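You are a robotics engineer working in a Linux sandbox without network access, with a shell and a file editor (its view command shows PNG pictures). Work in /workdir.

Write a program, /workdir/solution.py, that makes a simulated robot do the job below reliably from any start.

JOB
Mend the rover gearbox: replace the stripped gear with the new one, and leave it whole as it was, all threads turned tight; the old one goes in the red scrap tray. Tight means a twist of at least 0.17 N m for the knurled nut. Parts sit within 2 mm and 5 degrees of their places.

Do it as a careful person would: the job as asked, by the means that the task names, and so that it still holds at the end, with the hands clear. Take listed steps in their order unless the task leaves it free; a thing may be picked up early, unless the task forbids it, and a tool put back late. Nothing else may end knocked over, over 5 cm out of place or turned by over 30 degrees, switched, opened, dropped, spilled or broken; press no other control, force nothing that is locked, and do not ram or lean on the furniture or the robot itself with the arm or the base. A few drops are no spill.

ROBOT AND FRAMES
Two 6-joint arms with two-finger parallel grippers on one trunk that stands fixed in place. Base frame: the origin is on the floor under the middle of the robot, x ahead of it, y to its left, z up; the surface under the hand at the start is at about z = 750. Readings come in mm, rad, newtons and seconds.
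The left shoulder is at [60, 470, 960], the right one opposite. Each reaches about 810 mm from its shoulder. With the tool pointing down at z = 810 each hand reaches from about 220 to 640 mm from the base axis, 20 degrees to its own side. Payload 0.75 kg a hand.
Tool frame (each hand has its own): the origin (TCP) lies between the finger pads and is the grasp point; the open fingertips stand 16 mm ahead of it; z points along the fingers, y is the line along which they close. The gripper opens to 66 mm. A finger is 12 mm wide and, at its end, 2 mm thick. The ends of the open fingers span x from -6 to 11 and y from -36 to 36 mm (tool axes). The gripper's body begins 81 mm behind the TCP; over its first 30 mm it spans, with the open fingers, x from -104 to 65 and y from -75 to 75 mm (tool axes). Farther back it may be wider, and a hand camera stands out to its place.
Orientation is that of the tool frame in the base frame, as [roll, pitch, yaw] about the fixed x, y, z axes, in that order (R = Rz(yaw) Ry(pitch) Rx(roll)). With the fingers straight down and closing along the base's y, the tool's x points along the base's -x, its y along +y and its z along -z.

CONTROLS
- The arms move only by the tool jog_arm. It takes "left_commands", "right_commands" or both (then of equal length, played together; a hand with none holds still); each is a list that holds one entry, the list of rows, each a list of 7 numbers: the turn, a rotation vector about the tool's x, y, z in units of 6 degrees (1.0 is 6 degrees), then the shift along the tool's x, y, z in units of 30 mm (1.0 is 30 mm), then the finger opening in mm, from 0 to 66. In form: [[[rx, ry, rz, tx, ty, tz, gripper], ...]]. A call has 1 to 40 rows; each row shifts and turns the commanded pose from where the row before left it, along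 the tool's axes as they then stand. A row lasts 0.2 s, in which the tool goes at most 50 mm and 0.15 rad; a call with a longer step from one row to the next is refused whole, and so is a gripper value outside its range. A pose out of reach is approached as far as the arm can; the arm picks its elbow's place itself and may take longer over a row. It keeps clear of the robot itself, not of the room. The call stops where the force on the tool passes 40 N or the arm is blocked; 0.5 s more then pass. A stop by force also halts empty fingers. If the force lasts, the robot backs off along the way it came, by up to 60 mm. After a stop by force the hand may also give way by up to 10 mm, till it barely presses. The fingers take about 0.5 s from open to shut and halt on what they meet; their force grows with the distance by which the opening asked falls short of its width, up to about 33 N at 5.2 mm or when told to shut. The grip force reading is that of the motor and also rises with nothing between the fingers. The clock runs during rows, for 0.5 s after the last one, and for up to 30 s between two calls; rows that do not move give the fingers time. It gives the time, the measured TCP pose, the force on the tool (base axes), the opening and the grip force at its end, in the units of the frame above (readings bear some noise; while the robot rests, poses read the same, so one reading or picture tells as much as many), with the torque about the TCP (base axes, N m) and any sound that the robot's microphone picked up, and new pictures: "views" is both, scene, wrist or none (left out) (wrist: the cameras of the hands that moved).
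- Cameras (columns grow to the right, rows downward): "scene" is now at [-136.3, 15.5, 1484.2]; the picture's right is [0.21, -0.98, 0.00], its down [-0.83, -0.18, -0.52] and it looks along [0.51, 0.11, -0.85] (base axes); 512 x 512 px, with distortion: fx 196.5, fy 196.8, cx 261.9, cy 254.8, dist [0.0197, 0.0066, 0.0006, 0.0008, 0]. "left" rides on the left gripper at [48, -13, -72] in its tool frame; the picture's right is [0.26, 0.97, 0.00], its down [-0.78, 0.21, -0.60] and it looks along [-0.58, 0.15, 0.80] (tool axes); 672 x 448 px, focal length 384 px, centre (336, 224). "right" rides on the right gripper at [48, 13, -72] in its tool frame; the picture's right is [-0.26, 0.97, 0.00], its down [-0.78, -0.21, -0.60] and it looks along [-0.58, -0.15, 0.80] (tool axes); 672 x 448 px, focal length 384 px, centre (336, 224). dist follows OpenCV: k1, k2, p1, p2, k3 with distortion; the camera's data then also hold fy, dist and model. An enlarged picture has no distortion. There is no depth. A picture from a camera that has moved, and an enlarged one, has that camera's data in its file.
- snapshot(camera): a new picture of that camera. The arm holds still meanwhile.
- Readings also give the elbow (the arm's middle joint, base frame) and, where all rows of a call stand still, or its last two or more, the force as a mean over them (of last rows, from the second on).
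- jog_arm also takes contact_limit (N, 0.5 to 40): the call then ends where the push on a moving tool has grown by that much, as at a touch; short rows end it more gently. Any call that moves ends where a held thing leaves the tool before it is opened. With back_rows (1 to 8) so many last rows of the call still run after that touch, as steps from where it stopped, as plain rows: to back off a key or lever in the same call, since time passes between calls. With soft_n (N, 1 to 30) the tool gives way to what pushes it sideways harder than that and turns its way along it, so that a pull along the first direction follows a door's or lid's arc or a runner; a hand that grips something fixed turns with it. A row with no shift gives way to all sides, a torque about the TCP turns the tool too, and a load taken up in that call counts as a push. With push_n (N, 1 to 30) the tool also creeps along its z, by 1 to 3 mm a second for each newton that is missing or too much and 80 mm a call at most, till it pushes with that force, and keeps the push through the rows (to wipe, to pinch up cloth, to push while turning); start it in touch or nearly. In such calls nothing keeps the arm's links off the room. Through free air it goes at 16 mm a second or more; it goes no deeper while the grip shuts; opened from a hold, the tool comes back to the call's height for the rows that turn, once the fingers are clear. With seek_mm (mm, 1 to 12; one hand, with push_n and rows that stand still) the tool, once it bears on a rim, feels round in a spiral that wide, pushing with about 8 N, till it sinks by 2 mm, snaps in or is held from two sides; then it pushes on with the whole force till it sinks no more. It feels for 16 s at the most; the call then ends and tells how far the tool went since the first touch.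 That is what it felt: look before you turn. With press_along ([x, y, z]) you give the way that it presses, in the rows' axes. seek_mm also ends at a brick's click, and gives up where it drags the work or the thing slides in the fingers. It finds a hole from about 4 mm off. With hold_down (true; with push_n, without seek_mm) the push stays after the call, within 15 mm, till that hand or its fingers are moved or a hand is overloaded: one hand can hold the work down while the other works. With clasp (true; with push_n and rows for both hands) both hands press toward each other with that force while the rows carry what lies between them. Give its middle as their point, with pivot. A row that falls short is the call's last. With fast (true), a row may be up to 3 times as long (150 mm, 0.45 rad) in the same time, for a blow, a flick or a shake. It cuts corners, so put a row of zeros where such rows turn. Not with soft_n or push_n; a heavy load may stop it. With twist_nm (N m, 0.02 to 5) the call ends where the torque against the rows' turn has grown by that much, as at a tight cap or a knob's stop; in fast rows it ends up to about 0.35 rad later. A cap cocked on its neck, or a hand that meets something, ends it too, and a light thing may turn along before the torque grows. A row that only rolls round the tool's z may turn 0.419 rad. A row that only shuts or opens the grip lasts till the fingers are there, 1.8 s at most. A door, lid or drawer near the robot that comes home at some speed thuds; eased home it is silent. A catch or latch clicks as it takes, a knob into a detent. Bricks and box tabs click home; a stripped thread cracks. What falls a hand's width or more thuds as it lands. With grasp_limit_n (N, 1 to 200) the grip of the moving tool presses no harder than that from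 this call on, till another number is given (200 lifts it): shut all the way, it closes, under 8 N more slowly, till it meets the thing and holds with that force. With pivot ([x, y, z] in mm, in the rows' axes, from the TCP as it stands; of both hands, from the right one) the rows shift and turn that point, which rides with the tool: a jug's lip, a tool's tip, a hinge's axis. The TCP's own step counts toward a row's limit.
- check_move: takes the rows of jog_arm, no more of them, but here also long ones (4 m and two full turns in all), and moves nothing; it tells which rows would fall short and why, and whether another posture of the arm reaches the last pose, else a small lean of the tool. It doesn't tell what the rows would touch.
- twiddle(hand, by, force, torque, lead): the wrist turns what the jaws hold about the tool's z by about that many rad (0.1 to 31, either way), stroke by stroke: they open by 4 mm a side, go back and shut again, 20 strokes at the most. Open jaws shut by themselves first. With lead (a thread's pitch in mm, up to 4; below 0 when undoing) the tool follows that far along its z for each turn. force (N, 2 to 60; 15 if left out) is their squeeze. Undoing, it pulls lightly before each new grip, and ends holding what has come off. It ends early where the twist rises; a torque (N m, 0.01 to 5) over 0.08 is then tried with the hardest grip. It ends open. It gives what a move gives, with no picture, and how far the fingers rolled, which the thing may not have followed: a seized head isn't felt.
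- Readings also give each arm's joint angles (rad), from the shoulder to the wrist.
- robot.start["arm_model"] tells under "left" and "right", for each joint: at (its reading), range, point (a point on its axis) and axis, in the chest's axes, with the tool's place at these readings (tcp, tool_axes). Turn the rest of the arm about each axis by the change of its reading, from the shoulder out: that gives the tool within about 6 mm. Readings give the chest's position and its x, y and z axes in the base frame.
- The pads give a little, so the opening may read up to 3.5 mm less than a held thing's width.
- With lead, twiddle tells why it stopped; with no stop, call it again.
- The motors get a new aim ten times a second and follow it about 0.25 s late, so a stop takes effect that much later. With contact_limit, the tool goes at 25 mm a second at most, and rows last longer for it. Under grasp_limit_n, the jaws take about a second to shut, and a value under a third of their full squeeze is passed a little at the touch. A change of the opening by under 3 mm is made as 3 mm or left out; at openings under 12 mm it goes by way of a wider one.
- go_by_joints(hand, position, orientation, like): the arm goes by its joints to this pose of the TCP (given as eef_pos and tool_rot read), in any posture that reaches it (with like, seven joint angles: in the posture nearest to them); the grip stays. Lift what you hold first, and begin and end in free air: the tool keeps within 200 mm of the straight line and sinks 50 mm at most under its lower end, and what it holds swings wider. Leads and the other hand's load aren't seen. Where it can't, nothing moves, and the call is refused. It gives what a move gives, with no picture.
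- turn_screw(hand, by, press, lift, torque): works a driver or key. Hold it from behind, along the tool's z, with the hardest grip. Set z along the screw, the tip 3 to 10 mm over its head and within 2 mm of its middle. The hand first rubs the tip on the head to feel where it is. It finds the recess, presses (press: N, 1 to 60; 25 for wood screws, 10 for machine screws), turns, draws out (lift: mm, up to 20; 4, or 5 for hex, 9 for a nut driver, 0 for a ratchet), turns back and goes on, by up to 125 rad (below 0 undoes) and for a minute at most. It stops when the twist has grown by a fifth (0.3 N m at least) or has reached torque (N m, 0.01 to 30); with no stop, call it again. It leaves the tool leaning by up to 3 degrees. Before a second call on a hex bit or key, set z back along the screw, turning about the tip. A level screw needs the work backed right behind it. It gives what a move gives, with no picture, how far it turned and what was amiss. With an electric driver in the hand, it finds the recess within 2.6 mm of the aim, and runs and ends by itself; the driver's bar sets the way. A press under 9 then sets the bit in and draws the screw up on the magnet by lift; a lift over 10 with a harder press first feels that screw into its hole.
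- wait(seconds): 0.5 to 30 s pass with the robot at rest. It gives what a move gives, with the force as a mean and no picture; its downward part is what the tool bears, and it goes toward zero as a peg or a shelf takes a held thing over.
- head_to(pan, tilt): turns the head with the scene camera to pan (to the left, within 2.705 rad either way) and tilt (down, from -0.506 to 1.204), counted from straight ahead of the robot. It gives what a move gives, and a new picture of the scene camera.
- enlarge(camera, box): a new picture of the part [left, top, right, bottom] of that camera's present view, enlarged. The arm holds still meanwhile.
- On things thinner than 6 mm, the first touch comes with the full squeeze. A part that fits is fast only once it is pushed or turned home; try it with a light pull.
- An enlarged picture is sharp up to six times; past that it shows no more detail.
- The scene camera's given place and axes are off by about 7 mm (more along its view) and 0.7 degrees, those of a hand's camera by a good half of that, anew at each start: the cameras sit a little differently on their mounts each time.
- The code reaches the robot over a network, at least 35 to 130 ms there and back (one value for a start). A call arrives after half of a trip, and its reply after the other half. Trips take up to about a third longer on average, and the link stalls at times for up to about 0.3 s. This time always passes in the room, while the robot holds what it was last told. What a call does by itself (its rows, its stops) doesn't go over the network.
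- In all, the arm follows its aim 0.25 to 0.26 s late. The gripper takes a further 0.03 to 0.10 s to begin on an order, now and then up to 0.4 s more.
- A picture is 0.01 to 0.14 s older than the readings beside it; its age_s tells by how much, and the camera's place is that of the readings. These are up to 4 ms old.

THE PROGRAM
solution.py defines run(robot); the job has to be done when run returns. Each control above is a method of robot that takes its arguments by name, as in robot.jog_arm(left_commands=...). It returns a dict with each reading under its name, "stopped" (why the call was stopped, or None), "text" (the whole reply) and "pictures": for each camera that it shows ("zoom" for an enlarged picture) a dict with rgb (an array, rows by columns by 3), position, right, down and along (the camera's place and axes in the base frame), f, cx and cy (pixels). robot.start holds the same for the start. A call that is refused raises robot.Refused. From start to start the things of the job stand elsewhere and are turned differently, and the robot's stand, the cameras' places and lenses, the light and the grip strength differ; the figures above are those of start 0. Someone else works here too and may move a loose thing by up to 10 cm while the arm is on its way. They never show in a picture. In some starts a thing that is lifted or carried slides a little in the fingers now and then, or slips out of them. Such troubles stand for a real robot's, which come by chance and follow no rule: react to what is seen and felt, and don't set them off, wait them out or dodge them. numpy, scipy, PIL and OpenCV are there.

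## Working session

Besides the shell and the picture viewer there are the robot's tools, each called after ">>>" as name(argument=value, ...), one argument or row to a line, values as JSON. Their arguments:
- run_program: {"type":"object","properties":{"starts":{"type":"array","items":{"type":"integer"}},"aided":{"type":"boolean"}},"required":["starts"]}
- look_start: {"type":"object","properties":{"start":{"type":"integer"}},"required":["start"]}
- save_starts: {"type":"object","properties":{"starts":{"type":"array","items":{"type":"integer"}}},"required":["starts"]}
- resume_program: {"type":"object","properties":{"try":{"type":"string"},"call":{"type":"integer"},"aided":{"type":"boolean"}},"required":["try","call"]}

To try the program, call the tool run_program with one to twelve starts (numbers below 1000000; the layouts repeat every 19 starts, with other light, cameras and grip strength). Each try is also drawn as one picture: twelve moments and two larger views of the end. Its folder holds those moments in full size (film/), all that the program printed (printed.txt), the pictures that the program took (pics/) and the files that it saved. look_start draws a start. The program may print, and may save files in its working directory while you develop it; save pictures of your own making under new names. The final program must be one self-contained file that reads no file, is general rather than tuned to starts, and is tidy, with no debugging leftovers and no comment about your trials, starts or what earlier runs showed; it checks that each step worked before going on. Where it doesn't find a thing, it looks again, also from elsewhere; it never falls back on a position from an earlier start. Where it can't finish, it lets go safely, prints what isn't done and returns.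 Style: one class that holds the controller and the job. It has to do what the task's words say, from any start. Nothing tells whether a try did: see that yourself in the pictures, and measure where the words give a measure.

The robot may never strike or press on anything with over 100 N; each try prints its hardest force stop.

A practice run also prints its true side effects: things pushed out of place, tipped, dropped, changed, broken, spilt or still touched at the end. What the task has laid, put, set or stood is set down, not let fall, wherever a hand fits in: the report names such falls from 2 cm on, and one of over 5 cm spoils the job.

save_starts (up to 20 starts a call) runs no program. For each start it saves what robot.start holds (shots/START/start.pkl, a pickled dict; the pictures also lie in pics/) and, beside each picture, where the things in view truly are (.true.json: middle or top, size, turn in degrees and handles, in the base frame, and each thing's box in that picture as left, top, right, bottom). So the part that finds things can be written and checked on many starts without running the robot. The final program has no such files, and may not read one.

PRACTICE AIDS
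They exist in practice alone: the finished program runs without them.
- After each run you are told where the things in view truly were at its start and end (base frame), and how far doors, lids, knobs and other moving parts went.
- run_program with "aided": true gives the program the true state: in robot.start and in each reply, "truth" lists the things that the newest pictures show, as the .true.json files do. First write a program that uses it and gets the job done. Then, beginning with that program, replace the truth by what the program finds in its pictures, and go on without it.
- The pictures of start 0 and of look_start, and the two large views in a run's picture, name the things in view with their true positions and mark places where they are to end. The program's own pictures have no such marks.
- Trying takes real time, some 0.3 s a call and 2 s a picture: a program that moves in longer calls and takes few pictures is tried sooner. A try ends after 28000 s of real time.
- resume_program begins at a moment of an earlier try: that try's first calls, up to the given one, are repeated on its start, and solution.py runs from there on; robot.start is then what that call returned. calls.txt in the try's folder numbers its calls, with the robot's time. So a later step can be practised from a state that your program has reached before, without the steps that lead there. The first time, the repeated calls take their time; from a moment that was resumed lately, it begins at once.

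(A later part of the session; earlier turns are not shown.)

```bash
cd /workdir && ls && cat mk.sh && wc -l src/* dev/* && cat src/a_geom.py src/b_shapes.py
```

```text
dev
mk.sh
mont.py
pics
runs
shots
solution.py
src
src_old1
src_old2
src_old3
src_old4
src_old5
start0
tab.py
#!/bin/bash
cd /workdir; if [ -n "$1" ]; then cat src/[a-z]_*.py dev/hook.py $1 > solution.py; else cat src/[a-z]_*.py > solution.py; fi; python3 -c "import ast;ast.parse(open('solution.py').read())"
    155 src/a_geom.py
    173 src/b_shapes.py
    218 src/c_vision.py
    353 src/d_control.py
    587 src/e_job.py
   1470 dev/_all.py
     31 dev/base0.py
     11 dev/c1.py
     14 dev/c10.py
     29 dev/c11.py
     17 dev/c12.py
     15 dev/c2.py
     17 dev/c3.py
     15 dev/c4.py
     22 dev/c5.py
     26 dev/c6.py
      9 dev/c7.py
     44 dev/c8.py
     30 dev/c9.py
      9 dev/d1.py
     17 dev/e1.py
     66 dev/e2.py
     78 dev/e3.py
     92 dev/e4.py
     34 dev/e5.py
      4 dev/e6.py
     13 dev/e7.py
      4 dev/ed.py
      7 dev/eq.py
     48 dev/exp1.py
     19 dev/fake.py
     83 dev/hook.py
     11 dev/kin.py
     30 dev/lg.py
      3 dev/lg.sh
     25 dev/lib.py
      7 dev/lm.py
     13 dev/ov.py
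     40 dev/poses1.pkl
   5225 dev/poses2.pkl
     39 dev/rp.py
     23 dev/t1.py
     23 dev/t10.py
      8 dev/t11.py
     18 dev/t12.py
     33 dev/t13.py
     26 dev/t14.py
     11 dev/t15.py
     22 dev/t16.py
     12 dev/t17.py
     12 dev/t18.py
     14 dev/t19.py
     12 dev/t2.py
     21 dev/t20.py
     14 dev/t21.py
     13 dev/t22.py
      9 dev/t23.py
     28 dev/t3.py
     46 dev/t4.py
     28 dev/t5.py
     31 dev/t6.py
     70 dev/t7.py
      6 dev/t8.py
     12 dev/t9.py
     11 dev/tr.py
    127 dev/vis0.py
     58 dev/vis1.py
      8 dev/vm.py
     13 dev/zm.py
   9812 total
"""Mend the rover gearbox: swap the stripped gear for the new one and close the box again.

Lengths are in mm. Places are given in the gearbox's own frame: the origin lies on the table under
the middle of the cover, y runs along the cover from the output gear to the motor, and z is up.
"""
from contextlib import suppress
from itertools import cycle, product
from types import SimpleNamespace

import cv2
import numpy as np
from scipy.linalg import block_diag
from scipy.spatial import ConvexHull
from scipy.spatial.transform import Rotation

# ---------------------------------------------------------------------------------- rigid motions

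UP = np.array([0.0, 0.0, 1.0])


def frame(rotation=np.eye(3), place=(0, 0, 0)):
    pose = np.eye(4)
    pose[:3, :3], pose[:3, 3] = rotation, place
    return pose


def rotation_by(vector):
    return cv2.Rodrigues(np.array(vector, float))[0]


def rotation_vector(pose):
    return Rotation.from_matrix(pose[:3, :3]).as_rotvec()


def motion(twist):
    """The pose for a rotation vector followed by a shift, six numbers in all."""
    return frame(rotation_by(twist[:3]), twist[3:])


def twist_of(pose):
    return np.r_[rotation_vector(pose), pose[:3, 3]]


def inverse(pose):
    return frame(pose[:3, :3].T, -pose[:3, :3].T @ pose[:3, 3])


def apply(pose, points):
    return np.asarray(points, float) @ pose[:3, :3].T + pose[:3, 3]


def shifted(pose, shift):
    return frame(pose[:3, :3], pose[:3, 3] + shift)


def upright(x, y, z=0.0, yaw=0.0):
    return frame(rotation_by(UP * yaw), (x, y, z))


def turned_about(point, angle):
    """The motion that turns about the line along z through a point."""
    return frame(place=point) @ upright(0, 0, 0, angle) @ frame(place=np.negative(point))


def pointing_down(place, yaw, lean=(0, 0, 0)):
    """A tool pose with the fingers down; at yaw 0 they close along y and the camera looks along x."""
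    return frame(rotation_by(lean) @ rotation_by(UP * yaw) @ np.diag([-1.0, 1.0, -1.0]), place)


def yaw_of(pose):
    return np.arctan2(-pose[0, 1], pose[1, 1])


def tilt_of(pose):
    return np.arccos(min(1.0, abs(pose[2, 2])))


def wrapped(angle, period=2 * np.pi):
    return (angle + period / 2) % period - period / 2


def spatial(pose):
    """The matrix that takes a small twist from a frame's own axes to those of its parent."""
    turn, matrix = pose[:3, :3], np.zeros((6, 6))
    matrix[:3, :3] = matrix[3:, 3:] = turn
    matrix[3:, :3] = np.cross(pose[:3, 3], turn.T).T
    return matrix


def moved_doubt(pose, doubt):
    return spatial(pose) @ doubt @ spatial(pose).T


def spread(turn, shift):
    """A covariance of a pose from the deviations of its turns and shifts (one or three of each)."""
    return np.diag(np.r_[np.ones(3) * turn, np.ones(3) * shift] ** 2)


def from_axes(axes, place):
    """The pose with these x, y and z axes, which may be rounded."""
    return frame(Rotation.from_matrix(np.array(axes, float).T).as_matrix(), place)


# ------------------------------------------------------------------------------------- kinematics

JOINTS = [0, 1, 3, 4, 5, 6]
WRIST_TO_TCP = 199.6
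REACH = 605.0
STRAIGHT_ELBOW, STRAIGHT_WRIST = 0.45, 0.25
ROW_UNITS = np.repeat([np.radians(6), 30.0], 3)


def chain_of(model, chest):
    axes = np.array(model["axis"])[JOINTS]
    points = apply(chest, np.array(model["point"])[JOINTS])
    return SimpleNamespace(
        axes=axes / np.linalg.norm(axes, axis=1, keepdims=True) @ chest[:3, :3].T, points=points,
        at=np.array(model["at"])[JOINTS], limits=np.array(model["range"])[JOINTS], shoulder=points[1],
        tool=chest @ from_axes(model["tool_axes"], model["tcp"]))


def forward(chain, joints):
    """The tool's pose in the base frame, and each joint's twist about the base's origin."""
    pose, twists = np.eye(4), np.zeros((6, 6))
    for k, (axis, point) in enumerate(zip(chain.axes, chain.points)):
        twists[:3, k], twists[3:, k] = pose[:3, :3] @ axis, pose[:3, :3] @ point + pose[:3, 3]
        turn = rotation_by(axis * (joints[k] - chain.at[k]))
        pose = pose @ frame(turn, point - turn @ point)
    twists[3:] = np.cross(twists[3:].T, twists[:3].T).T
    return pose @ chain.tool, twists


def backward(chain, goal):
    """The elbow-up joint angles for a tool pose in the base frame, or None if it is out of reach."""
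    ray = goal[:3, 3] - WRIST_TO_TCP * goal[:3, 2] - chain.shoulder
    if np.linalg.norm(ray) > REACH:
        return None
    azimuth = np.arctan2(ray[1], ray[0])
    joints = np.array([azimuth * chain.axes[0, 2], 0.3, 1.3, 0.0, 1.5, 0.0])
    joints[5] = wrapped(yaw_of(goal) - azimuth) * np.sign(chain.axes[5] @ -chain.tool[:3, 2])
    for _ in range(60):
        pose, twists = forward(chain, joints)
        step = np.linalg.solve(twists, twist_of(goal @ inverse(pose)))
        joints = joints + step / max(1.0, np.abs(step).max() / 0.15)
        if np.abs(step).max() < 1e-5:
            return joints
    return None


def likeness(postures, others):
    """How alike the arm's unmodelled joint errors are between postures, as their covariance."""
    apart = 2 * np.sin((np.atleast_2d(postures)[:, None] - others[None]) / 2) / [0.5, 0.4, 0.6, 0.5, 0.6, 3.0]
    return 0.004 ** 2 * np.exp(-0.5 * (apart ** 2).sum(2))


# ----------------------------------------------------------------------------------------- shapes
# An edge point is a row of nine numbers: its place, its tangent, and the change of colour expected
# from the left of the tangent (the inside of an outline that runs anticlockwise) to its right.
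# A solid is convex, and is given by the rows (normal, offset) of its faces.

ANY, DARK, LIGHT = (0, 0, 0), (0.58, 0.58, 0.58), (-0.58, -0.58, -0.58)
GREEN, RED = (0.5, -0.8, 0.3), (-0.5, 0.6, 0.6)


def line(start, end, count, cue=ANY):
    start, way = np.array(start, float), np.subtract(end, start)
    along = (np.arange(count)[:, None] + 0.5) / count
    return np.c_[start + way * along, np.tile(np.r_[way / np.linalg.norm(way), cue], (count, 1))]


def circle(y, z, radius, count, cue=ANY, x=0.0):
    angle = (np.arange(count) + 0.5) * 2 * np.pi / count
    cos, sin = np.cos(angle), np.sin(angle)
    return np.c_[x + radius * cos, y + radius * sin, z + 0 * cos, -sin, cos, np.tile(np.r_[0, cue], (count, 1))]


def rectangle(half_x, half_y, z, pitch, cue=ANY, corner=0.0):
    x, y = half_x - corner, half_y - corner
    sides = [((half_x, -y), (half_x, y)), ((x, half_y), (-x, half_y)),
             ((-half_x, y), (-half_x, -y)), ((-x, -half_y), (x, -half_y))]
    return np.vstack([line((*a, z), (*b, z), int(np.hypot(*np.subtract(a, b)) / pitch), cue) for a, b in sides])


def teeth(count, root, tip, z):
    flanks = np.vstack([line((root, -1.7, z), (tip, -0.4, z), 2), line((tip, 0.4, z), (root, 1.7, z), 2)])
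    return np.vstack([moved_edges(upright(0, 0, 0, 2 * np.pi * k / count), flanks) for k in range(count)])


def hull(points):
    return np.unique(ConvexHull(points).equations.round(6), axis=0)


def corners(low, high):
    return np.array([(x, y, z) for x in (low[0], high[0]) for y in (low[1], high[1]) for z in (low[2], high[2])], float)


def block(half_x, half_y, bottom, top):
    return hull(corners((-half_x, -half_y, bottom), (half_x, half_y, top)))


def post(y, radius, bottom, top):
    return hull(np.vstack([circle(y, z, radius, 16)[:, :3] for z in (bottom, top)]))


def moved_edges(pose, edges):
    return np.c_[apply(pose, edges[:, :3]), edges[:, 3:6] @ pose[:3, :3].T, edges[:, 6:]]


def moved_solids(pose, solids, grown=0.0):
    return [solid @ inverse(pose) - (0, 0, 0, grown) for solid in solids]


def hidden(points, eye, solids):
    """Which of the points a solid hides from the eye."""
    result = np.zeros(len(points), bool)
    for solid in solids:
        outside = points @ solid[:, :3].T + solid[:, 3] + 0.4
        rate = (eye - points) @ solid[:, :3].T + 1e-9
        crossing = -outside / rate
        enters = np.where(rate < 0, crossing, 0).max(1)
        result |= np.where(rate > 0, crossing, 1).min(1) > np.maximum(enters, 0)
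    return result


def distance_to(points, solids):
    """A lower bound on each point's distance from the solids."""
    return np.min([(points @ solid[:, :3].T + solid[:, 3]).max(1) for solid in solids], axis=0)


def shape(edges, solids, **more):
    return SimpleNamespace(edges=np.vstack(edges), solids=solids, **more)


def joined(placed):
    """One shape from pairs of a pose and a shape."""
    return shape([moved_edges(pose, part.edges) for pose, part in placed],
                 [solid for pose, part in placed for solid in moved_solids(pose, part.solids)])


def tipped(form, underside, tilt, grip, turned_grip):
    """A round part as it rests on the table with its top tipped towards -x by this angle. The pads take it at
    the height grip along its axis; after a quarter turn they will be turned_grip above the table."""
    turn = frame(rotation_by((0, -tilt, 0)))
    edges = np.vstack([form.edges, moved_edges(frame(np.diag([1.0, -1.0, -1.0])), np.vstack(underside))])
    heights, pads = apply(turn, edges[:, :3])[:, 2], apply(turn, (0, 0, grip))
    pose = shifted(turn, (-pads[0], 0, -heights.min()))
    return shape([moved_edges(pose, edges)], moved_solids(pose, form.solids), round=True, height=np.ptp(heights),
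                 width=form.width, grip=pads[2] - heights.min(), pad=3.0, entry=0.0, turned_grip=turned_grip,
                 period=TOOTH if tilt > 3 else 2 * np.pi, ends=[pose, pose @ upright(0, 0, form.height)])


STUD_Y, AXLE_Y, IDLER_Y = 72.0, -20.0, 15.0
GEAR_Z, COVER_Z, NUT_Z = 77.0, 89.2, 99.2
TOOTH = 2 * np.pi / 24
PAD_Z = 10.0
LEAFLET_X = 104.0

HOUSING = shape(
    [rectangle(40.05, 100.15, 1.0, 6, DARK, 10), rectangle(28.1, 84.1, 65.2, 6, ANY, 8), rectangle(28.1, 84.1, 59, 6, ANY, 8),
     circle(AXLE_Y, 77, 8.2, 20), circle(AXLE_Y, 97, 1.9, 10), circle(IDLER_Y, 95, 1.9, 10)]
    + [circle(y, z, radius, count) for y in (STUD_Y, -STUD_Y) for z, radius, count in ((89.2, 6.2, 16), (106.5, 2.2, 10))],
    [block(40, 100, 0, 5), block(28, 84, 59, 65.2), block(20, 70, 5, 59), post(IDLER_Y, 21, 66, 77),
     post(STUD_Y, 7, 65, 89), post(-STUD_Y, 7, 65, 89)])
TRAY = shape([rectangle(59.7, 49.7, 29.8, 5), rectangle(59.7, 49.7, 0.3, 5, RED)], [block(59.7, 49.7, 0, 29.8)],
             round=False, half=(60, 50), height=30.0, period=np.pi)
TRAY_FLOOR = 4.0
TRAY_WALLS = [hull(corners(low, (60, 50, 30)) * (side, side, 1)) for low in ((55, -50, 0), (-60, 45, 0)) for side in (-1, 1)]

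# A part is held across its width, with the pads at the height "grip" and its axis at the tool's x = "pad".
# It looks the same after a turn by "period", and meets its pins when it is "entry" above its seat.
COVER = shape(
    [rectangle(26, 84, 10, 4.5, GREEN), rectangle(26, 84, 0.2, 4.5, GREEN), circle(IDLER_Y, 10, 3.45, 12, DARK),
     circle(AXLE_Y, 10, 8.4, 24), circle(STUD_Y, 10, 3.3, 10, DARK), circle(-STUD_Y, 10, 3.3, 10, DARK)],
    [block(26, 84, 0, 10)], round=False, half=(26, 84),
    height=10.0, width=52.0, grip=7.5, pad=3.5, period=2 * np.pi, entry=23.0)
NUT = shape([circle(0, 14, 11.55, 36), circle(0, 12.85, 12.6, 36), circle(0, 14, 3.28, 18)],
            [post(0, 12.5, 3.5, 12.5), post(0, 8.5, 0, 13.9)],
            round=True, height=14.0, width=25.0, grip=10.0, pad=3.0, period=TOOTH, entry=7.5)
HUB = shape([circle(0, 35, 7.35, 28), circle(0, 34.3, 8.05, 28), circle(0, 35, 3.1, 18, DARK)], [post(0, 8, 0, 34)])
GEAR = shape([HUB.edges, circle(0, 10, 20.9, 36, LIGHT), circle(0, 10, 21.55, 36, DARK), teeth(24, 22, 24.9, 9.8)],
             [*HUB.solids, post(0, 25, 0, 9.3)],
             round=True, height=35.0, width=16.0, grip=27.0, pad=2.5, period=TOOTH, entry=20.0)

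# How a nut or a gear may lie after a fall. The undersides are given as they would look from above.
COLLAR = [circle(0, 0, 3.28, 18), circle(0, 0, 8.12, 24), circle(0, -0.52, 8.87, 24),
          circle(0, -2.93, 11.55, 36), circle(0, -4.08, 12.6, 36)]
GEAR_BACK = [circle(0, 0, 3.1, 18, DARK), circle(0, 0, 21.55, 36), teeth(24, 22, 24.9, -0.2)]
NUT.tipped = [tipped(NUT, COLLAR, np.pi, 3.5, 13), tipped(NUT, COLLAR, np.pi / 2, 8.5, 10)]
GEAR.tipped = [tipped(GEAR, GEAR_BACK, 2.17, 25, 36), tipped(GEAR, GEAR_BACK, np.pi / 2, 25, 28)]
COVER.tipped = TRAY.tipped = []


def finger_edges(gap):
    """The outline of both fingers as the hand's camera sees it, in the tool frame."""
    edges = []
    for side in (-1, 1):
        far, tip, pad, back, near = (np.array([x, side * (gap / 2 + y), z]) for x, y, z in (
            (-18.13, 4.7, -30), (-1.33, 0, 15.7), (8.34, 0, 16), (8.34, 2.06, 16), (14.67, 15.4, -15)))
        for start, end, count in ((far, tip, 22), (tip, pad, 12), (back, near, 22)):
            edges.append(line(*(start, end)[::-side], count, DARK)[1:-1])
    return np.vstack(edges)


def finger_corners(gap):
    """The corners of each finger and of its carrier, in the tool frame."""
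    finger = np.vstack([corners((-1.4, 0, 16), (8.4, 2.1, 16)), corners((-29, 0, -60), (24, 35, -60))])
    carrier = corners((-29, 0, -81), (27, 38, -43))
    return [(piece + (0, gap / 2, 0)) * (1, side, 1) for side in (-1, 1) for piece in (finger, carrier)]


def hand_points(gap):
    """Points that fill the fingers, the camera and the underside of the gripper's body, in the tool frame."""
    pieces = finger_corners(gap) + [corners((25, -40, -81), (68, 40, -58)), corners((-104, -75, -86), (65, 75, -81))]
    grid = np.mgrid[-100:68:9, -72:73:9, -82:16:8].reshape(3, -1).T
    return np.vstack(pieces + [grid[distance_to(grid, [hull(piece) for piece in pieces]) < 0]])


def holding(form, lean, turn=0.0):
    """A part's pose in the frame of a tool that holds it, leaning about the line along which it closes."""
    tool = upright(0, 0, form.grip, turn) @ pointing_down((0, 0, 0), 0, (0, -lean, 0)) @ frame(place=(-form.pad, 0, -PAD_Z))
    return inverse(tool)


def camera_mount(side):
    axes = [(0.256 * side, 0.9667, 0), (-0.7756, 0.2055 * side, -0.5968), (-0.577, 0.1527 * side, 0.8023)]
    return from_axes(axes, (48.4, -12.7 * side, -72.8))
```

```bash
cd /workdir && cat src/c_vision.py
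```

```text
# ----------------------------------------------------------------------------------------- vision


def view_of(picture, screens=()):
    """A picture made ready for measuring; screens are solids, in the camera's frame, that block the view."""
    rgb = picture["rgb"].astype(np.float32)
    white = np.percentile(rgb[::4, ::4].reshape(-1, 3), 90, axis=0)
    return SimpleNamespace(
        rgb=picture["rgb"], colour=cv2.GaussianBlur(rgb / white, (0, 0), 0.7), screens=list(screens),
        tone=cv2.GaussianBlur(np.sqrt(rgb + 6) * 16, (0, 0), 0.7), f=picture["f"],
        glare=(cv2.blur(rgb.min(2), (3, 3)) > 246).astype(np.float32),
        from_head=False, centre=np.array([picture["cx"], picture["cy"]]) - 0.5,
        size=np.array(rgb.shape[1::-1]), camera=from_axes([picture["right"], picture["down"], picture["along"]], picture["position"]))


def project(view, points):
    return points[..., :2] / np.maximum(points[..., 2:], 1) * view.f + view.centre


def sample(image, pixels, border=cv2.BORDER_REPLICATE):
    return cv2.remap(image, pixels.astype(np.float32), None, cv2.INTER_LINEAR, borderMode=border)


def in_sight(view, pose, points, solids=()):
    """Which points of a shape with this pose in the camera's frame can be seen."""
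    seen = apply(pose, points)
    pixels = project(view, seen)
    inside = (seen[:, 2] > 20) & (pixels > 4).all(1) & (pixels < view.size - 5).all(1)
    return inside & ~hidden(points, inverse(pose)[:3, 3], solids) & ~hidden(seen, np.zeros(3), view.screens)


def edge_pixels(view, pose, edges):
    """Where the edge points show, and the outward normals there."""
    pixels = project(view, apply(pose, edges[:, :3]))
    way = project(view, apply(pose, edges[:, :3] + 0.1 * edges[:, 3:6])) - pixels
    return pixels, way[:, ::-1] * (-1, 1) / (np.linalg.norm(way, axis=1, keepdims=True) + 1e-12)


def edge_candidates(view, pixels, normals, cues, reach):
    """The offsets and strengths of the four best steps in colour along each normal."""
    steps = np.arange(-reach - 1, reach + 1.01, 0.5)
    across = pixels[:, None] + steps[:, None] * normals[:, None]
    profile = sum(sample(view.tone, across + k * normals[:, None, ::-1] * (1, -1)) for k in (-1.5, 0, 1.5)) / 3
    slope = (profile[:, 4:] - profile[:, :-4]) / 2
    slope = np.where(cues.any(1)[:, None], np.einsum("ntc,nc->nt", slope, cues), np.linalg.norm(slope, axis=2))
    before, at, after = slope[:, :-2], slope[:, 1:-1], slope[:, 2:]
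    strength = np.where((at > before) & (at >= after) & (at > 2), at, 0)
    offset = steps[3:-3] + 0.25 * (before - after) / np.minimum(before - 2 * at + after, -1e-6)
    best = np.argsort(-strength, 1)[:, :4]
    strength = np.take_along_axis(strength, best, 1)
    return np.take_along_axis(offset, best, 1) * (strength > 0), strength


def fit_edges(view, part, start, expected, doubt):
    """Refine a shape's pose in the camera's frame; doubt is the covariance of the expected pose.
    Support counts the edge points that were found, share sets that against those that ought to show,
    and evidence is the support beyond what chance would give."""
    pose, stiffness = start, np.linalg.inv(doubt)
    for reach in (8, 5, 3, 2):
        edges = part.edges[in_sight(view, pose, part.edges[:, :3], part.solids)]
        if len(edges) < 8:
            return SimpleNamespace(pose=expected, support=0.0, share=0.0, evidence=0.0, merit=-np.inf, information=0 * doubt)
        points, rows = edges[:, :3], np.arange(len(edges))
        pixels, normals = edge_pixels(view, pose, edges)
        offsets, strengths = edge_candidates(view, pixels, normals, edges[:, 6:], reach)
        for width in reach * np.array([0.6, 0.45, 0.3, 0.3]):
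            seen = apply(pose, points)
            misses = offsets - ((project(view, seen) - pixels) * normals).sum(1)[:, None]
            weights = np.minimum(strengths / 10, 1) / (1 + (misses / width) ** 2) ** 2
            best = weights.argmax(1)
            misses, weights = misses[rows, best], weights[rows, best]
            pull = np.c_[normals, -(normals * seen[:, :2]).sum(1) / seen[:, 2]] * view.f / seen[:, 2:] @ pose[:3, :3]
            slopes = np.c_[np.cross(points, pull), pull]
            information = slopes.T @ (slopes * weights[:, None])
            strayed = twist_of(inverse(expected) @ pose)
            pose = pose @ motion(np.linalg.solve(information + stiffness, slopes.T @ (weights * misses) - stiffness @ strayed))
    showing = len(edges) - 0.7 * sample(view.glare, pixels[None])[0] @ (1 - weights)
    return SimpleNamespace(pose=pose, support=weights.sum(), share=weights.sum() / showing, information=information,
                           evidence=weights.sum() - showing / 4, merit=weights.sum() - strayed @ stiffness @ strayed / 2)


def scatter(doubt, count):
    return np.random.default_rng(count).multivariate_normal(np.zeros(6), doubt, count, method="eigh")


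def best_fit(view, part, expected, doubt, starts=(), tries=24):
    """The best of many fits, begun at the given poses, round the expected one, and at last round the best so far.
    A gear's teeth are too much alike to begin with, so its hub is fitted first."""
    middle, near = expected, doubt
    if part is GEAR:
        hub = best_fit(view, HUB, expected, doubt, tries=tries)
        middle, near = hub.pose, np.linalg.inv(np.linalg.inv(doubt) + hub.information / 10)
    fits = [fit_edges(view, part, start, expected, doubt) for start in starts]
    for narrowing in (1, 0.4):
        fits += [fit_edges(view, part, middle @ motion(twist * narrowing), expected, doubt) for twist in [np.zeros(6), *scatter(near, tries)]]
        best = max(fits, key=lambda fit: fit.merit)
        middle, tries = best.pose, tries // 2
    return best


def search_region(view, image, probes, votes, expected, doubt, keep=5):
    """Poses at which the probes with a positive vote lie on the image's bright parts, and the others off them."""
    twists, lower = scatter(doubt, 3000) * 1.2, np.linalg.inv(doubt)
    for blur, narrowing in ((6, 0.35), (4, 0.2), (2, 0.1), (1, 0.05), (1, 0)):
        turned = probes @ Rotation.from_rotvec(twists[:, :3]).as_matrix().transpose(0, 2, 1) + twists[:, None, 3:]
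        values = sample(cv2.GaussianBlur(image, (0, 0), blur), project(view, apply(expected, turned)), cv2.BORDER_CONSTANT)
        scores = values @ votes / np.abs(votes).sum() - 0.001 * ((twists @ lower) * twists).sum(1)
        best = twists[np.argsort(-scores)[:40]]
        twists = np.vstack([best, np.repeat(best, 40, 0) + scatter(doubt, 1600) * narrowing])
    return [expected @ motion(twist) for twist in best[::40 // keep]]


def colouring(view, form):
    """From -1 to 1, how far each pixel has the green of the cover or the red of the tray."""
    red, green, blue = view.colour.transpose(2, 0, 1)
    own, other, least = (green, red, 0.12) if form is COVER else (red, green, 0.3)
    return np.clip(((own - np.maximum(other, blue)) / (own + 0.1) - least) * 15, -1, 1)


def material(view, pose):
    """Whether the gear with this pose in the camera's frame is of brass or of white plastic."""
    points = np.vstack([circle(0, 35, 5.5, 12), circle(0, 10, 15, 24)])[:, :3]
    points = points[in_sight(view, pose, points)]
    if len(points) < 6:
        return None
    red, _, blue = np.median(sample(view.colour, project(view, apply(pose, points))[None])[0], axis=0)
    return "brass" if blue < 0.85 * red else "plastic"


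def shows_bore(view, form, pose):
    """Whether the nearer end of a tipped part with this pose in the camera's frame is dark in the middle."""
    end = min((pose @ end for end in form.ends), key=lambda each: np.linalg.norm(each[:3, 3]))
    points = apply(end, np.vstack([np.zeros(3), circle(0, 0, 5.7, 12)[:, :3]]))
    grey = sample(view.colour, project(view, points)[None])[0].mean(1)
    return grey[0] < 0.65 * np.median(grey[1:])


def find_fingers(view, gap, mount, doubt):
    """Fit the fingers' outline, whose place in the picture tells how the camera sits on the hand."""
    edges, expected = finger_edges(gap), inverse(mount)
    pixels, normals = edge_pixels(view, expected, edges)
    rim = np.c_[normals * 1.2, 0 * normals[:, 0]] @ mount[:3, :3].T
    dark = np.clip((0.42 - view.colour.max(2)) * 12, -1, 1)
    probes, votes = np.vstack([edges[:, :3] - rim, edges[:, :3] + rim]), np.repeat([1.0, -1.0], len(edges))
    starts = search_region(view, dark, probes, votes, expected, doubt)
    return best_fit(view, shape([edges], []), expected, doubt, starts)


def search_slab(view, form, expected, doubt, others=()):
    """Likely poses of the cover or the tray, from its colour; other solids may stand on it."""
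    (x, y), z = form.half, form.height
    top = np.array([(a, b, z) for a in np.linspace(3 - x, x - 3, int(x / 5)) for b in np.linspace(3 - y, y - 3, int(y / 4.5))])
    probes = np.vstack([top] + [rectangle(x + margin, y + margin, z, 9)[:, :3] for margin in (4, 14)])
    eye = inverse(expected)[:3, 3]
    coloured = hidden(probes + (probes - eye) * 0.5, eye, form.solids) & ~hidden(probes, eye, others)
    return search_region(view, colouring(view, form) * ~screened(view), probes, np.where(coloured, 1.0, -1.0), expected, doubt)


def screened(view):
    """The pixels that the view's screens cover."""
    columns, rows = np.meshgrid(np.arange(4, view.size[0], 8), np.arange(4, view.size[1], 8))
    rays = np.c_[(np.c_[columns.ravel(), rows.ravel()] - view.centre) / view.f, np.ones(rows.size)] * 500
    covered = hidden(rays, np.zeros(3), view.screens).reshape(rows.shape).astype(np.uint8)
    return cv2.resize(covered, tuple(view.size), interpolation=cv2.INTER_NEAREST) > 0


def plan_view(view, image, height, middle, half, step):
    """The image as it would look from above if all in it lay at this height, and each cell's place."""
    ticks = np.arange(-half, half + step / 2, step)
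    places = np.dstack([*np.meshgrid(middle[0] + ticks, middle[1] + ticks, indexing="ij"), np.full((len(ticks),) * 2, height)])
    return sample(image, project(view, apply(inverse(view.camera), places)), cv2.BORDER_CONSTANT), places


def patches(view, form, level, middle, half):
    """Rough poses of the patches that have the colour and about the size of the cover or the tray, best first."""
    plan, places = plan_view(view, colouring(view, form), level + form.height * 0.7, middle, half, 2.0)
    solid = cv2.morphologyEx((plan > 0).astype(np.uint8), cv2.MORPH_OPEN, np.ones((4, 4)))
    found = []
    for outline in cv2.findContours(solid, cv2.RETR_EXTERNAL, cv2.CHAIN_APPROX_SIMPLE)[0]:
        (x, y), sides, angle = cv2.minAreaRect(places[outline[:, 0, 1], outline[:, 0, 0], :2].astype(np.float32))
        for turn in (0, 1):
            misfit = np.abs(np.log((np.roll(sides, turn) + 1) / 2.1 / form.half)).sum()
            if misfit < 0.9:
                found.append((misfit, upright(x, y, level, np.radians(angle) + turn * np.pi / 2)))
    return [pose for _, pose in sorted(found, key=lambda entry: entry[0])]


def bores(view, form, level, middle, half, count=10):
    """Rough poses of an upright nut or gear: the places that look most like a dark bore in a light face."""
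    plan, places = plan_view(view, view.colour.min(2) * ~screened(view), level + form.height, middle, half, 1.0)
    plan = cv2.GaussianBlur(plan, (0, 0), 0.9)
    ring = np.zeros((13, 13), np.uint8)
    cv2.circle(ring, (6, 6), 6, 1)
    contrast = cv2.erode(plan, ring) - cv2.blur(plan, (3, 3))
    peaks = np.argwhere((contrast == cv2.dilate(contrast, np.ones((9, 9)))) & (contrast > 0.06))
    peaks = peaks[np.argsort(-contrast[tuple(peaks.T)])[:count]]
    return [upright(*places[row, column, :2], level) for row, column in peaks]


def lumps(view, form, middle, half, count=6):
    """Rough poses of a nut or gear that lies on its side: the places with the most edges in all directions."""
    height = form.height / 2
    plan, places = plan_view(view, view.colour.mean(2), height, middle, half, 1.5)
    free = plan_view(view, (~screened(view)).astype(np.float32), height, middle, half, 1.5)[0] > 0.99
    edginess = cv2.cornerMinEigenVal(cv2.GaussianBlur(plan, (0, 0), 0.8), 7) * cv2.erode(free.astype(np.uint8), np.ones((11, 11)))
    edginess = cv2.GaussianBlur(np.sqrt(np.abs(edginess)), (0, 0), form.height / 5) * (places[..., 0] < LEAFLET_X)
    peaks = np.argwhere((edginess == cv2.dilate(edginess, np.ones((15, 15)))) & (edginess > 0.003))
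    peaks = peaks[np.argsort(-edginess[tuple(peaks.T)])[:count]]
    return [upright(*places[row, column, :2]) for row, column in peaks]


def elbow_room(view, middle, half, step):
    """For places on the table, how far it is to the nearest spot that is not bare table."""
    grey = view.colour.mean(2)
    marked = np.abs(cv2.GaussianBlur(grey, (0, 0), 0.6) - cv2.GaussianBlur(grey, (0, 0), 3)) > 0.035
    bare = ~marked & (view.colour.min(2) > 0.6) & (np.ptp(view.colour, axis=2) < 0.12)
    plan, places = plan_view(view, bare.astype(np.float32), 0, middle, half, step)
    return cv2.distanceTransform(np.pad((plan > 0.9).astype(np.uint8), 1), cv2.DIST_L2, 5)[1:-1, 1:-1] * step, places
```

```bash
cd /workdir && cat src/d_control.py
```

```text
# ---------------------------------------------------------------------------------------- the job

OPEN = 66.0
TABLE_Z = 750.0
TRAVEL_Z = 175.0
LOOKOUTS = [(30, 130, -1.2), (10, -130, 1.2), (-130, 120, -1.0), (-130, -150, 1.0), (-60, 260, -0.5), (-60, -230, 0.3), (-60, 0, 0)]
WORK_AREA = np.array([[200.0, -330.0, TABLE_Z], [200.0, 380.0, TABLE_Z], [620.0, 0.0, TABLE_Z]])
SURVEY_AREA = np.array([[-200.0, -300.0, 0.0], [-200.0, 390.0, 0.0], [130.0, 0.0, 0.0]])
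PLATFORM = hull(corners((-300, -700, 0), (180, 700, 835)))
LEANS = np.arange(0, 0.56, 0.025)
ASLANT = 0.72
BACK_OFF = np.array([0.0, -0.032, -0.02, 0.0, 0.052, 0.0])
ASIDE = np.array([0.014, 0.0, 0.0, 0.0, 0.0, 0.0])
SLACK = np.array([0.0, -0.021, -0.018, 0.0, 0.006, 0.0])
STROKE = 2.9
THREAD = 6 * 2 * np.pi
TIGHT = 0.17


class GearboxRepair:
    """Controls both arms and does the job.

    A thing that is not where it was thought to be raises LookupError, upon which it is looked for
    and the step is begun again. A step that cannot be done raises RuntimeError.
    """

    def __init__(self, robot):
        self.robot, self.now = robot, dict(robot.start)
        chest = from_axes(self.now["chest axes"], self.now["chest position"])
        self.arms = []
        for name, side in (("left", 1), ("right", -1)):
            arm = SimpleNamespace(
                name=name, side=side, chain=chain_of(self.now["arm_model"][name], chest), grip=OPEN, held=None,
                base=np.eye(4), offsets=np.zeros(6), mount=camera_mount(side), mount_doubt=spread(0.007, 4.5),
                sights=[], postures=np.zeros((0, 6)), ripple=np.zeros((0, 6)), lag=np.zeros(3), skew=np.zeros(3),
                astray=np.zeros(6), parked=False)
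            self.take_up_command(arm)
            self.arms.append(arm)
        self.base, self.head = np.eye(4), None
        self.things = [
            SimpleNamespace(name=name, kind=form, forms=[form], shape=form, seat=seat, pose=seat, state=state, undone=0.0,
                            aspects=cycle((0.0, -0.7, 0.7)))
            for name, form, seat, state in (
                ("left nut", NUT, upright(0, STUD_Y, NUT_Z), "seated"), ("right nut", NUT, upright(0, -STUD_Y, NUT_Z), "seated"),
                ("cover", COVER, upright(0, 0, COVER_Z), "seated"), ("old gear", GEAR, upright(0, AXLE_Y, GEAR_Z), "seated"),
                ("new gear", GEAR, upright(0, AXLE_Y, GEAR_Z), "lost"), ("scrap tray", TRAY, None, "lost"))]
        *self.nuts, self.cover, self.old_gear, self.new_gear, self.tray = self.things
        self.new_gear.pose = self.tray.pose = np.eye(4)

    # ------------------------------------------------------------------------- readings and motion

    def call(self, control, **arguments):
        reply = getattr(self.robot, control)(**arguments)
        self.now.update({key: value for key, value in reply.items() if key != "pictures"})
        return reply

    def joints(self, arm):
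        return np.array(self.now[arm.name + "_joint angles"])[JOINTS]

    def gap(self, arm):
        return self.now[arm.name + "_finger_gap"]

    def twist(self, arm):
        """The torque with which the hand turns what it holds clockwise, as seen from above."""
        return self.now[arm.name + "_wrist_torque"][2]

    def true_joints(self, arm, joints):
        return joints + arm.offsets + likeness(joints, arm.postures)[0] @ arm.ripple

    def tool(self, arm, joints=None):
        """Where the tool truly is at these joint readings, or now, as far as the hand's camera has told."""
        return arm.base @ forward(arm.chain, self.true_joints(arm, self.joints(arm) if joints is None else joints))[0]

    def joints_for(self, arm, pose):
        """The joint readings at which the tool truly has this pose, or None if it cannot get there."""
        true = backward(arm.chain, inverse(arm.base) @ pose)
        if true is None:
            return None
        joints = 2 * true - self.true_joints(arm, true)
        joints += true - self.true_joints(arm, joints)
        inside = (joints > arm.chain.limits[:, 0] + 0.03) & (joints < arm.chain.limits[:, 1] - 0.03)
        return joints if inside.all() and joints[2] > STRAIGHT_ELBOW else None

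    def toward(self, arm, place):
        """The bearing of a place from the arm's shoulder."""
        ray = np.asarray(place)[:2] - apply(arm.base, arm.chain.shoulder)[:2]
        return np.arctan2(ray[1], ray[0])

    def reaching(self, arm, pose):
        """The joint readings for a pose, leaning about the pads as far as the arm needs to get there."""
        pads = frame(place=apply(pose, (0, 0, PAD_Z)))
        bearing = self.toward(arm, pads[:3, 3])
        for lean in np.arange(0, 0.8, 0.004):
            leaning = frame(rotation_by(lean * np.array([np.sin(bearing), -np.cos(bearing), 0])))
            joints = self.joints_for(arm, pads @ leaning @ inverse(pads) @ pose)
            if joints is not None:
                return joints
        raise RuntimeError(f"the {arm.name} hand cannot reach {pose[:3, 3].round()}")

    def take_up_command(self, arm):
        """Go on from the measured pose, after the robot has ended a move by itself."""
        arm.goal = self.joints(arm)
        arm.command = forward(arm.chain, arm.goal)[0]

    def rows_to(self, arm, joints, step=35.0):
        """Rows that take the tool along a straight line to the pose of these joint readings."""
        end = forward(arm.chain, joints)[0][:3, 3] + arm.lag
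        start, spin = arm.command[:3, 3].copy(), joints - arm.goal
        turn = np.abs(spin[5] - spin[0]) + np.abs(spin[3]) + np.abs(spin[1] + spin[2] + spin[4])
        count = max(1, int(np.ceil(max(np.linalg.norm(end - start) / step, turn / 0.11))))
        rows = []
        for share in np.arange(1, count + 1) / count:
            facing = rotation_by(arm.skew) @ forward(arm.chain, arm.goal + share * spin)[0][:3, :3]
            pose = frame(facing, start + share * (end - start))
            rows.append([*(twist_of(inverse(arm.command) @ pose) / ROW_UNITS).tolist(), arm.grip])
            arm.command = pose
        arm.goal = joints
        return rows

    def roll_of(self, arm, joints):
        """The wrist's angle about the tool's z, which is clockwise as seen from above."""
        return joints[5] * np.sign(arm.chain.axes[5] @ arm.chain.tool[:3, 2])

    def roll_rows(self, arm, roll, step=0.41, pivot=(0, 0, 0)):
        """Rows that turn the tool about its z, or a line beside it, until the wrist stands at this angle."""
        turn = roll - self.roll_of(arm, arm.goal)
        count = int(abs(turn) / step) + 1
        arm.goal, arm.command = np.r_[arm.goal[:5], self.roll_of(arm, np.full(6, roll))], arm.command @ turned_about(pivot, turn)
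        return [[0.0, 0.0, float(turn / count / ROW_UNITS[2]), 0.0, 0.0, 0.0, arm.grip]] * count

    def grip_rows(self, arm, opening, count=2):
        arm.grip = float(opening)
        return [[0.0] * 6 + [arm.grip]] * count

    def easing_rows(self, arm):
        """Rows that centre the command in the joints' slack, so that the tool neither pushes nor sags."""
        return self.rows_to(arm, self.joints(arm) - arm.astray + SLACK / 2)

    def release_rows(self, arm, form):
        return self.easing_rows(arm) + self.grip_rows(arm, self.opening(form))

    def opening(self, form):
        return min(OPEN, form.width + 20)

    def jog(self, arm, rows, **options):
        """Play rows, and tell whether all of them were played."""
        arm.parked = False
        for first in range(0, len(rows), 40):
            try:
                reply = self.call("jog_arm", **{arm.name + "_commands": [rows[first:first + 40]]}, **options)
                cut_short = reply["stopped"] or any("out of reach" in key for key in reply)
            except self.robot.Refused:
                cut_short = True
            if cut_short:
                self.take_up_command(arm)
                break
        if arm.held and self.gap(arm) < arm.held.shape.width - 6:
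            self.lose(arm)
        return not cut_short

    def lose(self, arm):
        part, arm.held = arm.held, None
        part.state, part.pose = "lost", self.tool(arm) @ part.in_hand
        self.may_have_tipped(part)
        raise LookupError(f"the {part.name} slipped from the fingers")

    def move(self, arm, *poses, step=35.0):
        return self.jog(arm, [row for pose in poses for row in self.rows_to(arm, self.reaching(arm, pose), step)])

    def lift(self, arm, height, step=7.0):
        """Rise straight up from where the tool is, and tell how far it got. The command first takes up the joints' slack."""
        tool = self.tool(arm)
        joints = [self.reaching(arm, shifted(tool, UP * rise)) - arm.astray + SLACK for rise in (0, height)]
        self.jog(arm, self.rows_to(arm, joints[0]) + self.rows_to(arm, joints[1], step))
        return self.tool(arm)[2, 3] - tool[2, 3]

    def travel(self, arm, pose):
        """Go to a pose by way of the travelling height, unless it is straight above or below."""
        ends = self.tool(arm), pose
        far = np.linalg.norm((ends[0] - pose)[:2, 3]) > 15 or abs(wrapped(yaw_of(ends[0]) - yaw_of(pose))) > 0.4
        way = [shifted(end, UP * (TRAVEL_Z - end[2, 3])) for end in ends if far and end[2, 3] < TRAVEL_Z - 5]
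        for _ in range(3):
            if self.move(arm, *way, pose):
                return
            way = [shifted(self.tool(arm), UP * 30)] + way[-1:]
        raise RuntimeError(f"the {arm.name} arm is blocked")

    def approach(self, arm, pose, within=0.5, tries=5):
        """Come down on a pose. Friction makes the joints trail their command, so they always arrive
        from the same side, and what they still miss by is added to the command for the next try."""
        joints = self.reaching(arm, pose)
        pose, change = self.tool(arm, joints), np.zeros(3)
        for _ in range(tries):
            rows = [row for detour in (BACK_OFF, BACK_OFF + ASIDE, BACK_OFF) for row in self.rows_to(arm, joints + detour)]
            self.jog(arm, rows + self.rows_to(arm, joints, 11))
            tool, arm.astray = self.tool(arm), self.joints(arm) - joints
            miss, skew = ((pose - tool)[:3, 3], rotation_vector(pose @ inverse(tool))) @ arm.base[:3, :3]
            askew = np.linalg.norm(skew) > 0.012 + 0.004 * within
            arrived = np.hypot(*miss[:2]) < within and abs(miss[2]) < within + 0.7 and not askew
            change = miss * (0.5 * UP if arrived else 0.5 if miss @ change < 0 else 0.9)
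            arm.lag, arm.skew = np.clip(arm.lag + change, -20, 20), np.clip(arm.skew + askew * skew, -0.03, 0.03)
            if arrived:
                return True
        return False

    def lower(self, arm, pose, beyond=3.0, lead=4.0):
        """Lower the tool towards a pose until something stops it, and tell how far above the pose that is.
        The command never leads the tool by more than a few millimetres, which keeps the push light."""
        left = self.tool(arm)[2, 3] - pose[2, 3]
        while True:
            aim = max(left - lead, -beyond)
            self.move(arm, shifted(pose, UP * aim), step=3)
            before, left = left, self.tool(arm)[2, 3] - pose[2, 3]
            if before - left < 0.6 or aim == -beyond or self.now[arm.name + "_ft_force"][2] > 5 + 2.5 * lead:
                return left

    def feel_for_hole(self, arm):
        """Let the robot search in a spiral until the held part slips over its pin."""
        down = {"press_along": (-UP @ self.tool(arm)[:3, :3]).tolist()}
        if self.jog(arm, self.grip_rows(arm, 0, 3), push_n=8, seek_mm=4, **down):
            # The spiral has left the command somewhere unknown. A stop on contact brings it back to the tool.
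            self.take_up_command(arm)
            self.jog(arm, [[0.0] * 3 + [0.06 * each for each in down["press_along"]] + [0.0]] * 6, contact_limit=1)

    def park(self, arm):
        """Take a hand aside, out of the other's way and of the head's view."""
        if not arm.parked:
            tool = self.tool(arm)
            if arm.sights and tool[2, 3] < TRAVEL_Z - 5:
                self.move(arm, shifted(tool, UP * (TRAVEL_Z - tool[2, 3])))
            arm.grip = OPEN
            arm.parked = self.jog(arm, self.rows_to(arm, backward(arm.chain, pointing_down((280, 420 * arm.side, 1010), 0))))

    def make_way(self, arm):
        self.park(self.arms[arm is self.arms[0]])

    # --------------------------------------------------------------------------------- calibrating

    def gearbox(self, without=None):
        """The housing with the parts that are in it. Those that have play only hide what lies behind them."""
        parts = [part for part in self.things if part.state in ("seated", "on pins") and part is not without]
        whole = joined([(np.eye(4), HOUSING)] + [(part.pose, part.shape) for part in parts])
        whole.edges = joined([(np.eye(4), HOUSING)] + [
            (part.seat, HUB if part.shape is GEAR else part.shape) for part in parts if part.state == "seated"]).edges
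        return whole

    def calibrate(self, arm):
        """Fit joint offsets, the arm's place and the camera's mount to all sights of the gearbox."""
        count = len(arm.sights)
        arm.postures = np.array([sight.joints for sight in arm.sights])
        arm.ripple = np.vstack([arm.ripple, np.zeros((count - len(arm.ripple), 6))])
        doubt = block_diag(np.eye(6) * 0.04 ** 2, np.eye(3) * 9.0 ** 2, arm.mount_doubt,
                           np.kron(likeness(arm.postures, arm.postures) + np.eye(count) * 0.0008 ** 2, np.eye(6)))
        noise = block_diag(*[sight.noise for sight in arm.sights])
        for _ in range(3):
            slopes, misses = np.zeros((6 * count, len(doubt))), []
            state = np.r_[arm.offsets, arm.base[:3, 3] - self.base[:3, 3], twist_of(inverse(arm.seen_mount) @ arm.mount),
                          (likeness(arm.postures, arm.postures) @ arm.ripple).ravel()]
            for k, sight in enumerate(arm.sights):
                camera, rows = self.camera_slopes(arm, sight.joints)
                slopes[6 * k:6 * k + 6, :15], slopes[6 * k:6 * k + 6, 15 + 6 * k:21 + 6 * k] = rows, rows[:, :6]
                misses.append(twist_of(sight.camera @ inverse(camera)))
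            arm.gain = slopes.T @ np.linalg.inv(slopes @ doubt @ slopes.T + noise)
            pull = arm.gain @ (np.ravel(misses) + slopes @ state)
            state, arm.ripple = doubt @ pull, pull[15:].reshape(count, 6)
            arm.offsets, arm.base, arm.mount = state[:6], shifted(self.base, state[6:9]), arm.seen_mount @ motion(state[9:15])
        arm.gain = arm.gain @ slopes

    def camera_slopes(self, arm, joints):
        """The camera's pose at these readings, and its twist for each of the calibrated numbers."""
        pose, twists = forward(arm.chain, self.true_joints(arm, joints))
        camera = arm.base @ pose @ arm.mount
        return camera, np.c_[spatial(arm.base) @ twists, np.eye(6)[:, 3:], spatial(camera)]

    def camera_doubt(self, arm):
        """Where the camera is expected to be, and the covariance of that."""
        joints = self.joints(arm)
        camera, rows = self.camera_slopes(arm, joints)
        shared = block_diag(np.eye(6) * 0.04 ** 2, np.eye(3) * 9.0 ** 2, arm.mount_doubt)
        doubt = rows @ shared @ rows.T + rows[:, :6] @ rows[:, :6].T * (0.004 ** 2 + 0.0015 ** 2)
        if arm.sights:
            link = np.c_[rows @ shared, rows[:, :6] @ np.kron(likeness(joints, arm.postures), np.eye(6))]
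            doubt = doubt - link @ arm.gain @ link.T
        return camera, doubt + spread(0.001, 0.3)

    def anchor(self, arm, view):
        """Fit the gearbox in a hand's picture and renew the arm's calibration with it."""
        camera, doubt = self.camera_doubt(arm)
        gearbox, starts = self.gearbox(), []
        if self.cover.state == "seated":
            seat = self.cover.seat
            standing = moved_solids(inverse(seat), self.gearbox(self.cover).solids[len(HOUSING.solids):])
            starts = search_slab(view, COVER, inverse(camera) @ seat, moved_doubt(inverse(seat), doubt), standing)
            starts = [start @ inverse(seat) for start in starts]
        fit = best_fit(view, gearbox, inverse(camera), doubt * 2, starts, 40)
        if fit.support < 20 or fit.share < 0.38:
            return False
        noise = np.linalg.inv(fit.information + np.linalg.inv(spread(0.05, 10))) + spread(0.0008, 0.1)
        arm.sights.append(SimpleNamespace(joints=self.joints(arm), camera=inverse(fit.pose), noise=noise))
        self.calibrate(arm)
        return True

    def measure_mount(self, arm):
        """Find out how the camera sits on the hand, from the fingers as they show against the table."""
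        picture = self.robot.start["pictures"][arm.name]
        for place in ((330, 250, 980), (300, 150, 930), (350, 350, 930)):
            fit = find_fingers(view_of(picture), self.gap(arm), arm.mount, moved_doubt(arm.mount, arm.mount_doubt))
            if fit.share > 0.6:
                arm.seen_mount = arm.mount = inverse(fit.pose)
                information = spatial(arm.mount).T @ fit.information @ spatial(arm.mount)
                arm.mount_doubt = np.linalg.inv(np.linalg.inv(arm.mount_doubt) + information) + spread(0, 0.15)
                return
            self.make_way(arm)
            self.jog(arm, self.rows_to(arm, backward(arm.chain, pointing_down(np.multiply(place, (1, arm.side, 1)), 0))))
            picture = self.call("snapshot", camera=arm.name)["pictures"][arm.name]
        raise RuntimeError(f"the {arm.name} camera does not show the fingers")

    def find_gearbox(self):
        """Find the gearbox with the head; from then on places are given in its frame."""
        whole, seat = self.gearbox(), self.cover.seat
        standing = moved_solids(inverse(seat), self.gearbox(self.cover).solids[len(HOUSING.solids):])
        for pan in (0.0, 0.3, -0.3):
            self.head = view_of(self.call("head_to", pan=pan, tilt=0.95)["pictures"]["scene"])
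            wide = self.overview(WORK_AREA * (1, 1 + 2 * abs(pan), 1))
            for place in patches(wide, COVER, TABLE_Z + COVER_Z, (400, 0), 500):
                doubt, fits = spread((0.015, 0.015, 0.03), (8, 8, 10)), []
                near = self.overview(apply(place, corners((-50, -130, -COVER_Z), (50, 130, 20))))
                for yaw in (0, np.pi):
                    expected = inverse(near.camera) @ place @ upright(0, 0, 0, yaw)
                    starts = [start @ inverse(seat) for start in search_slab(near, COVER, expected, doubt, standing)]
                    fits.append(best_fit(near, whole, expected @ inverse(seat), doubt, starts))
                fit = max(fits, key=lambda each: each.merit)
                if fit.share > 0.38:
                    self.base = inverse(near.camera @ fit.pose)
                    return
        raise RuntimeError("the gearbox was not found")

    def get_bearings(self, arm):
        """Calibrate an arm from two sights of the closed gearbox, taken well above it."""
        self.make_way(arm)
        arm.base = self.base.copy()
        for back in (0, 50, 100, 25, 75):
            for x, y, yaw in ((-10, 90, -1.4), (-60, 70, -0.8)):
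                place = np.array([x, y * arm.side, 0]) * (1 + back / 90) + UP * 205
                pose = pointing_down(place, yaw * arm.side)
                if len(arm.sights) < 2 and self.within_lean(arm, pose, 0.5):
                    self.move(arm, pose)
                    self.look(arm)

    def within_lean(self, arm, pose, lean):
        ray = pose[:3, 3] + UP * WRIST_TO_TCP * np.cos(lean) - apply(arm.base, arm.chain.shoulder)
        return np.hypot(np.hypot(*ray[:2]) - WRIST_TO_TCP * np.sin(lean), ray[2]) < REACH - 10
```

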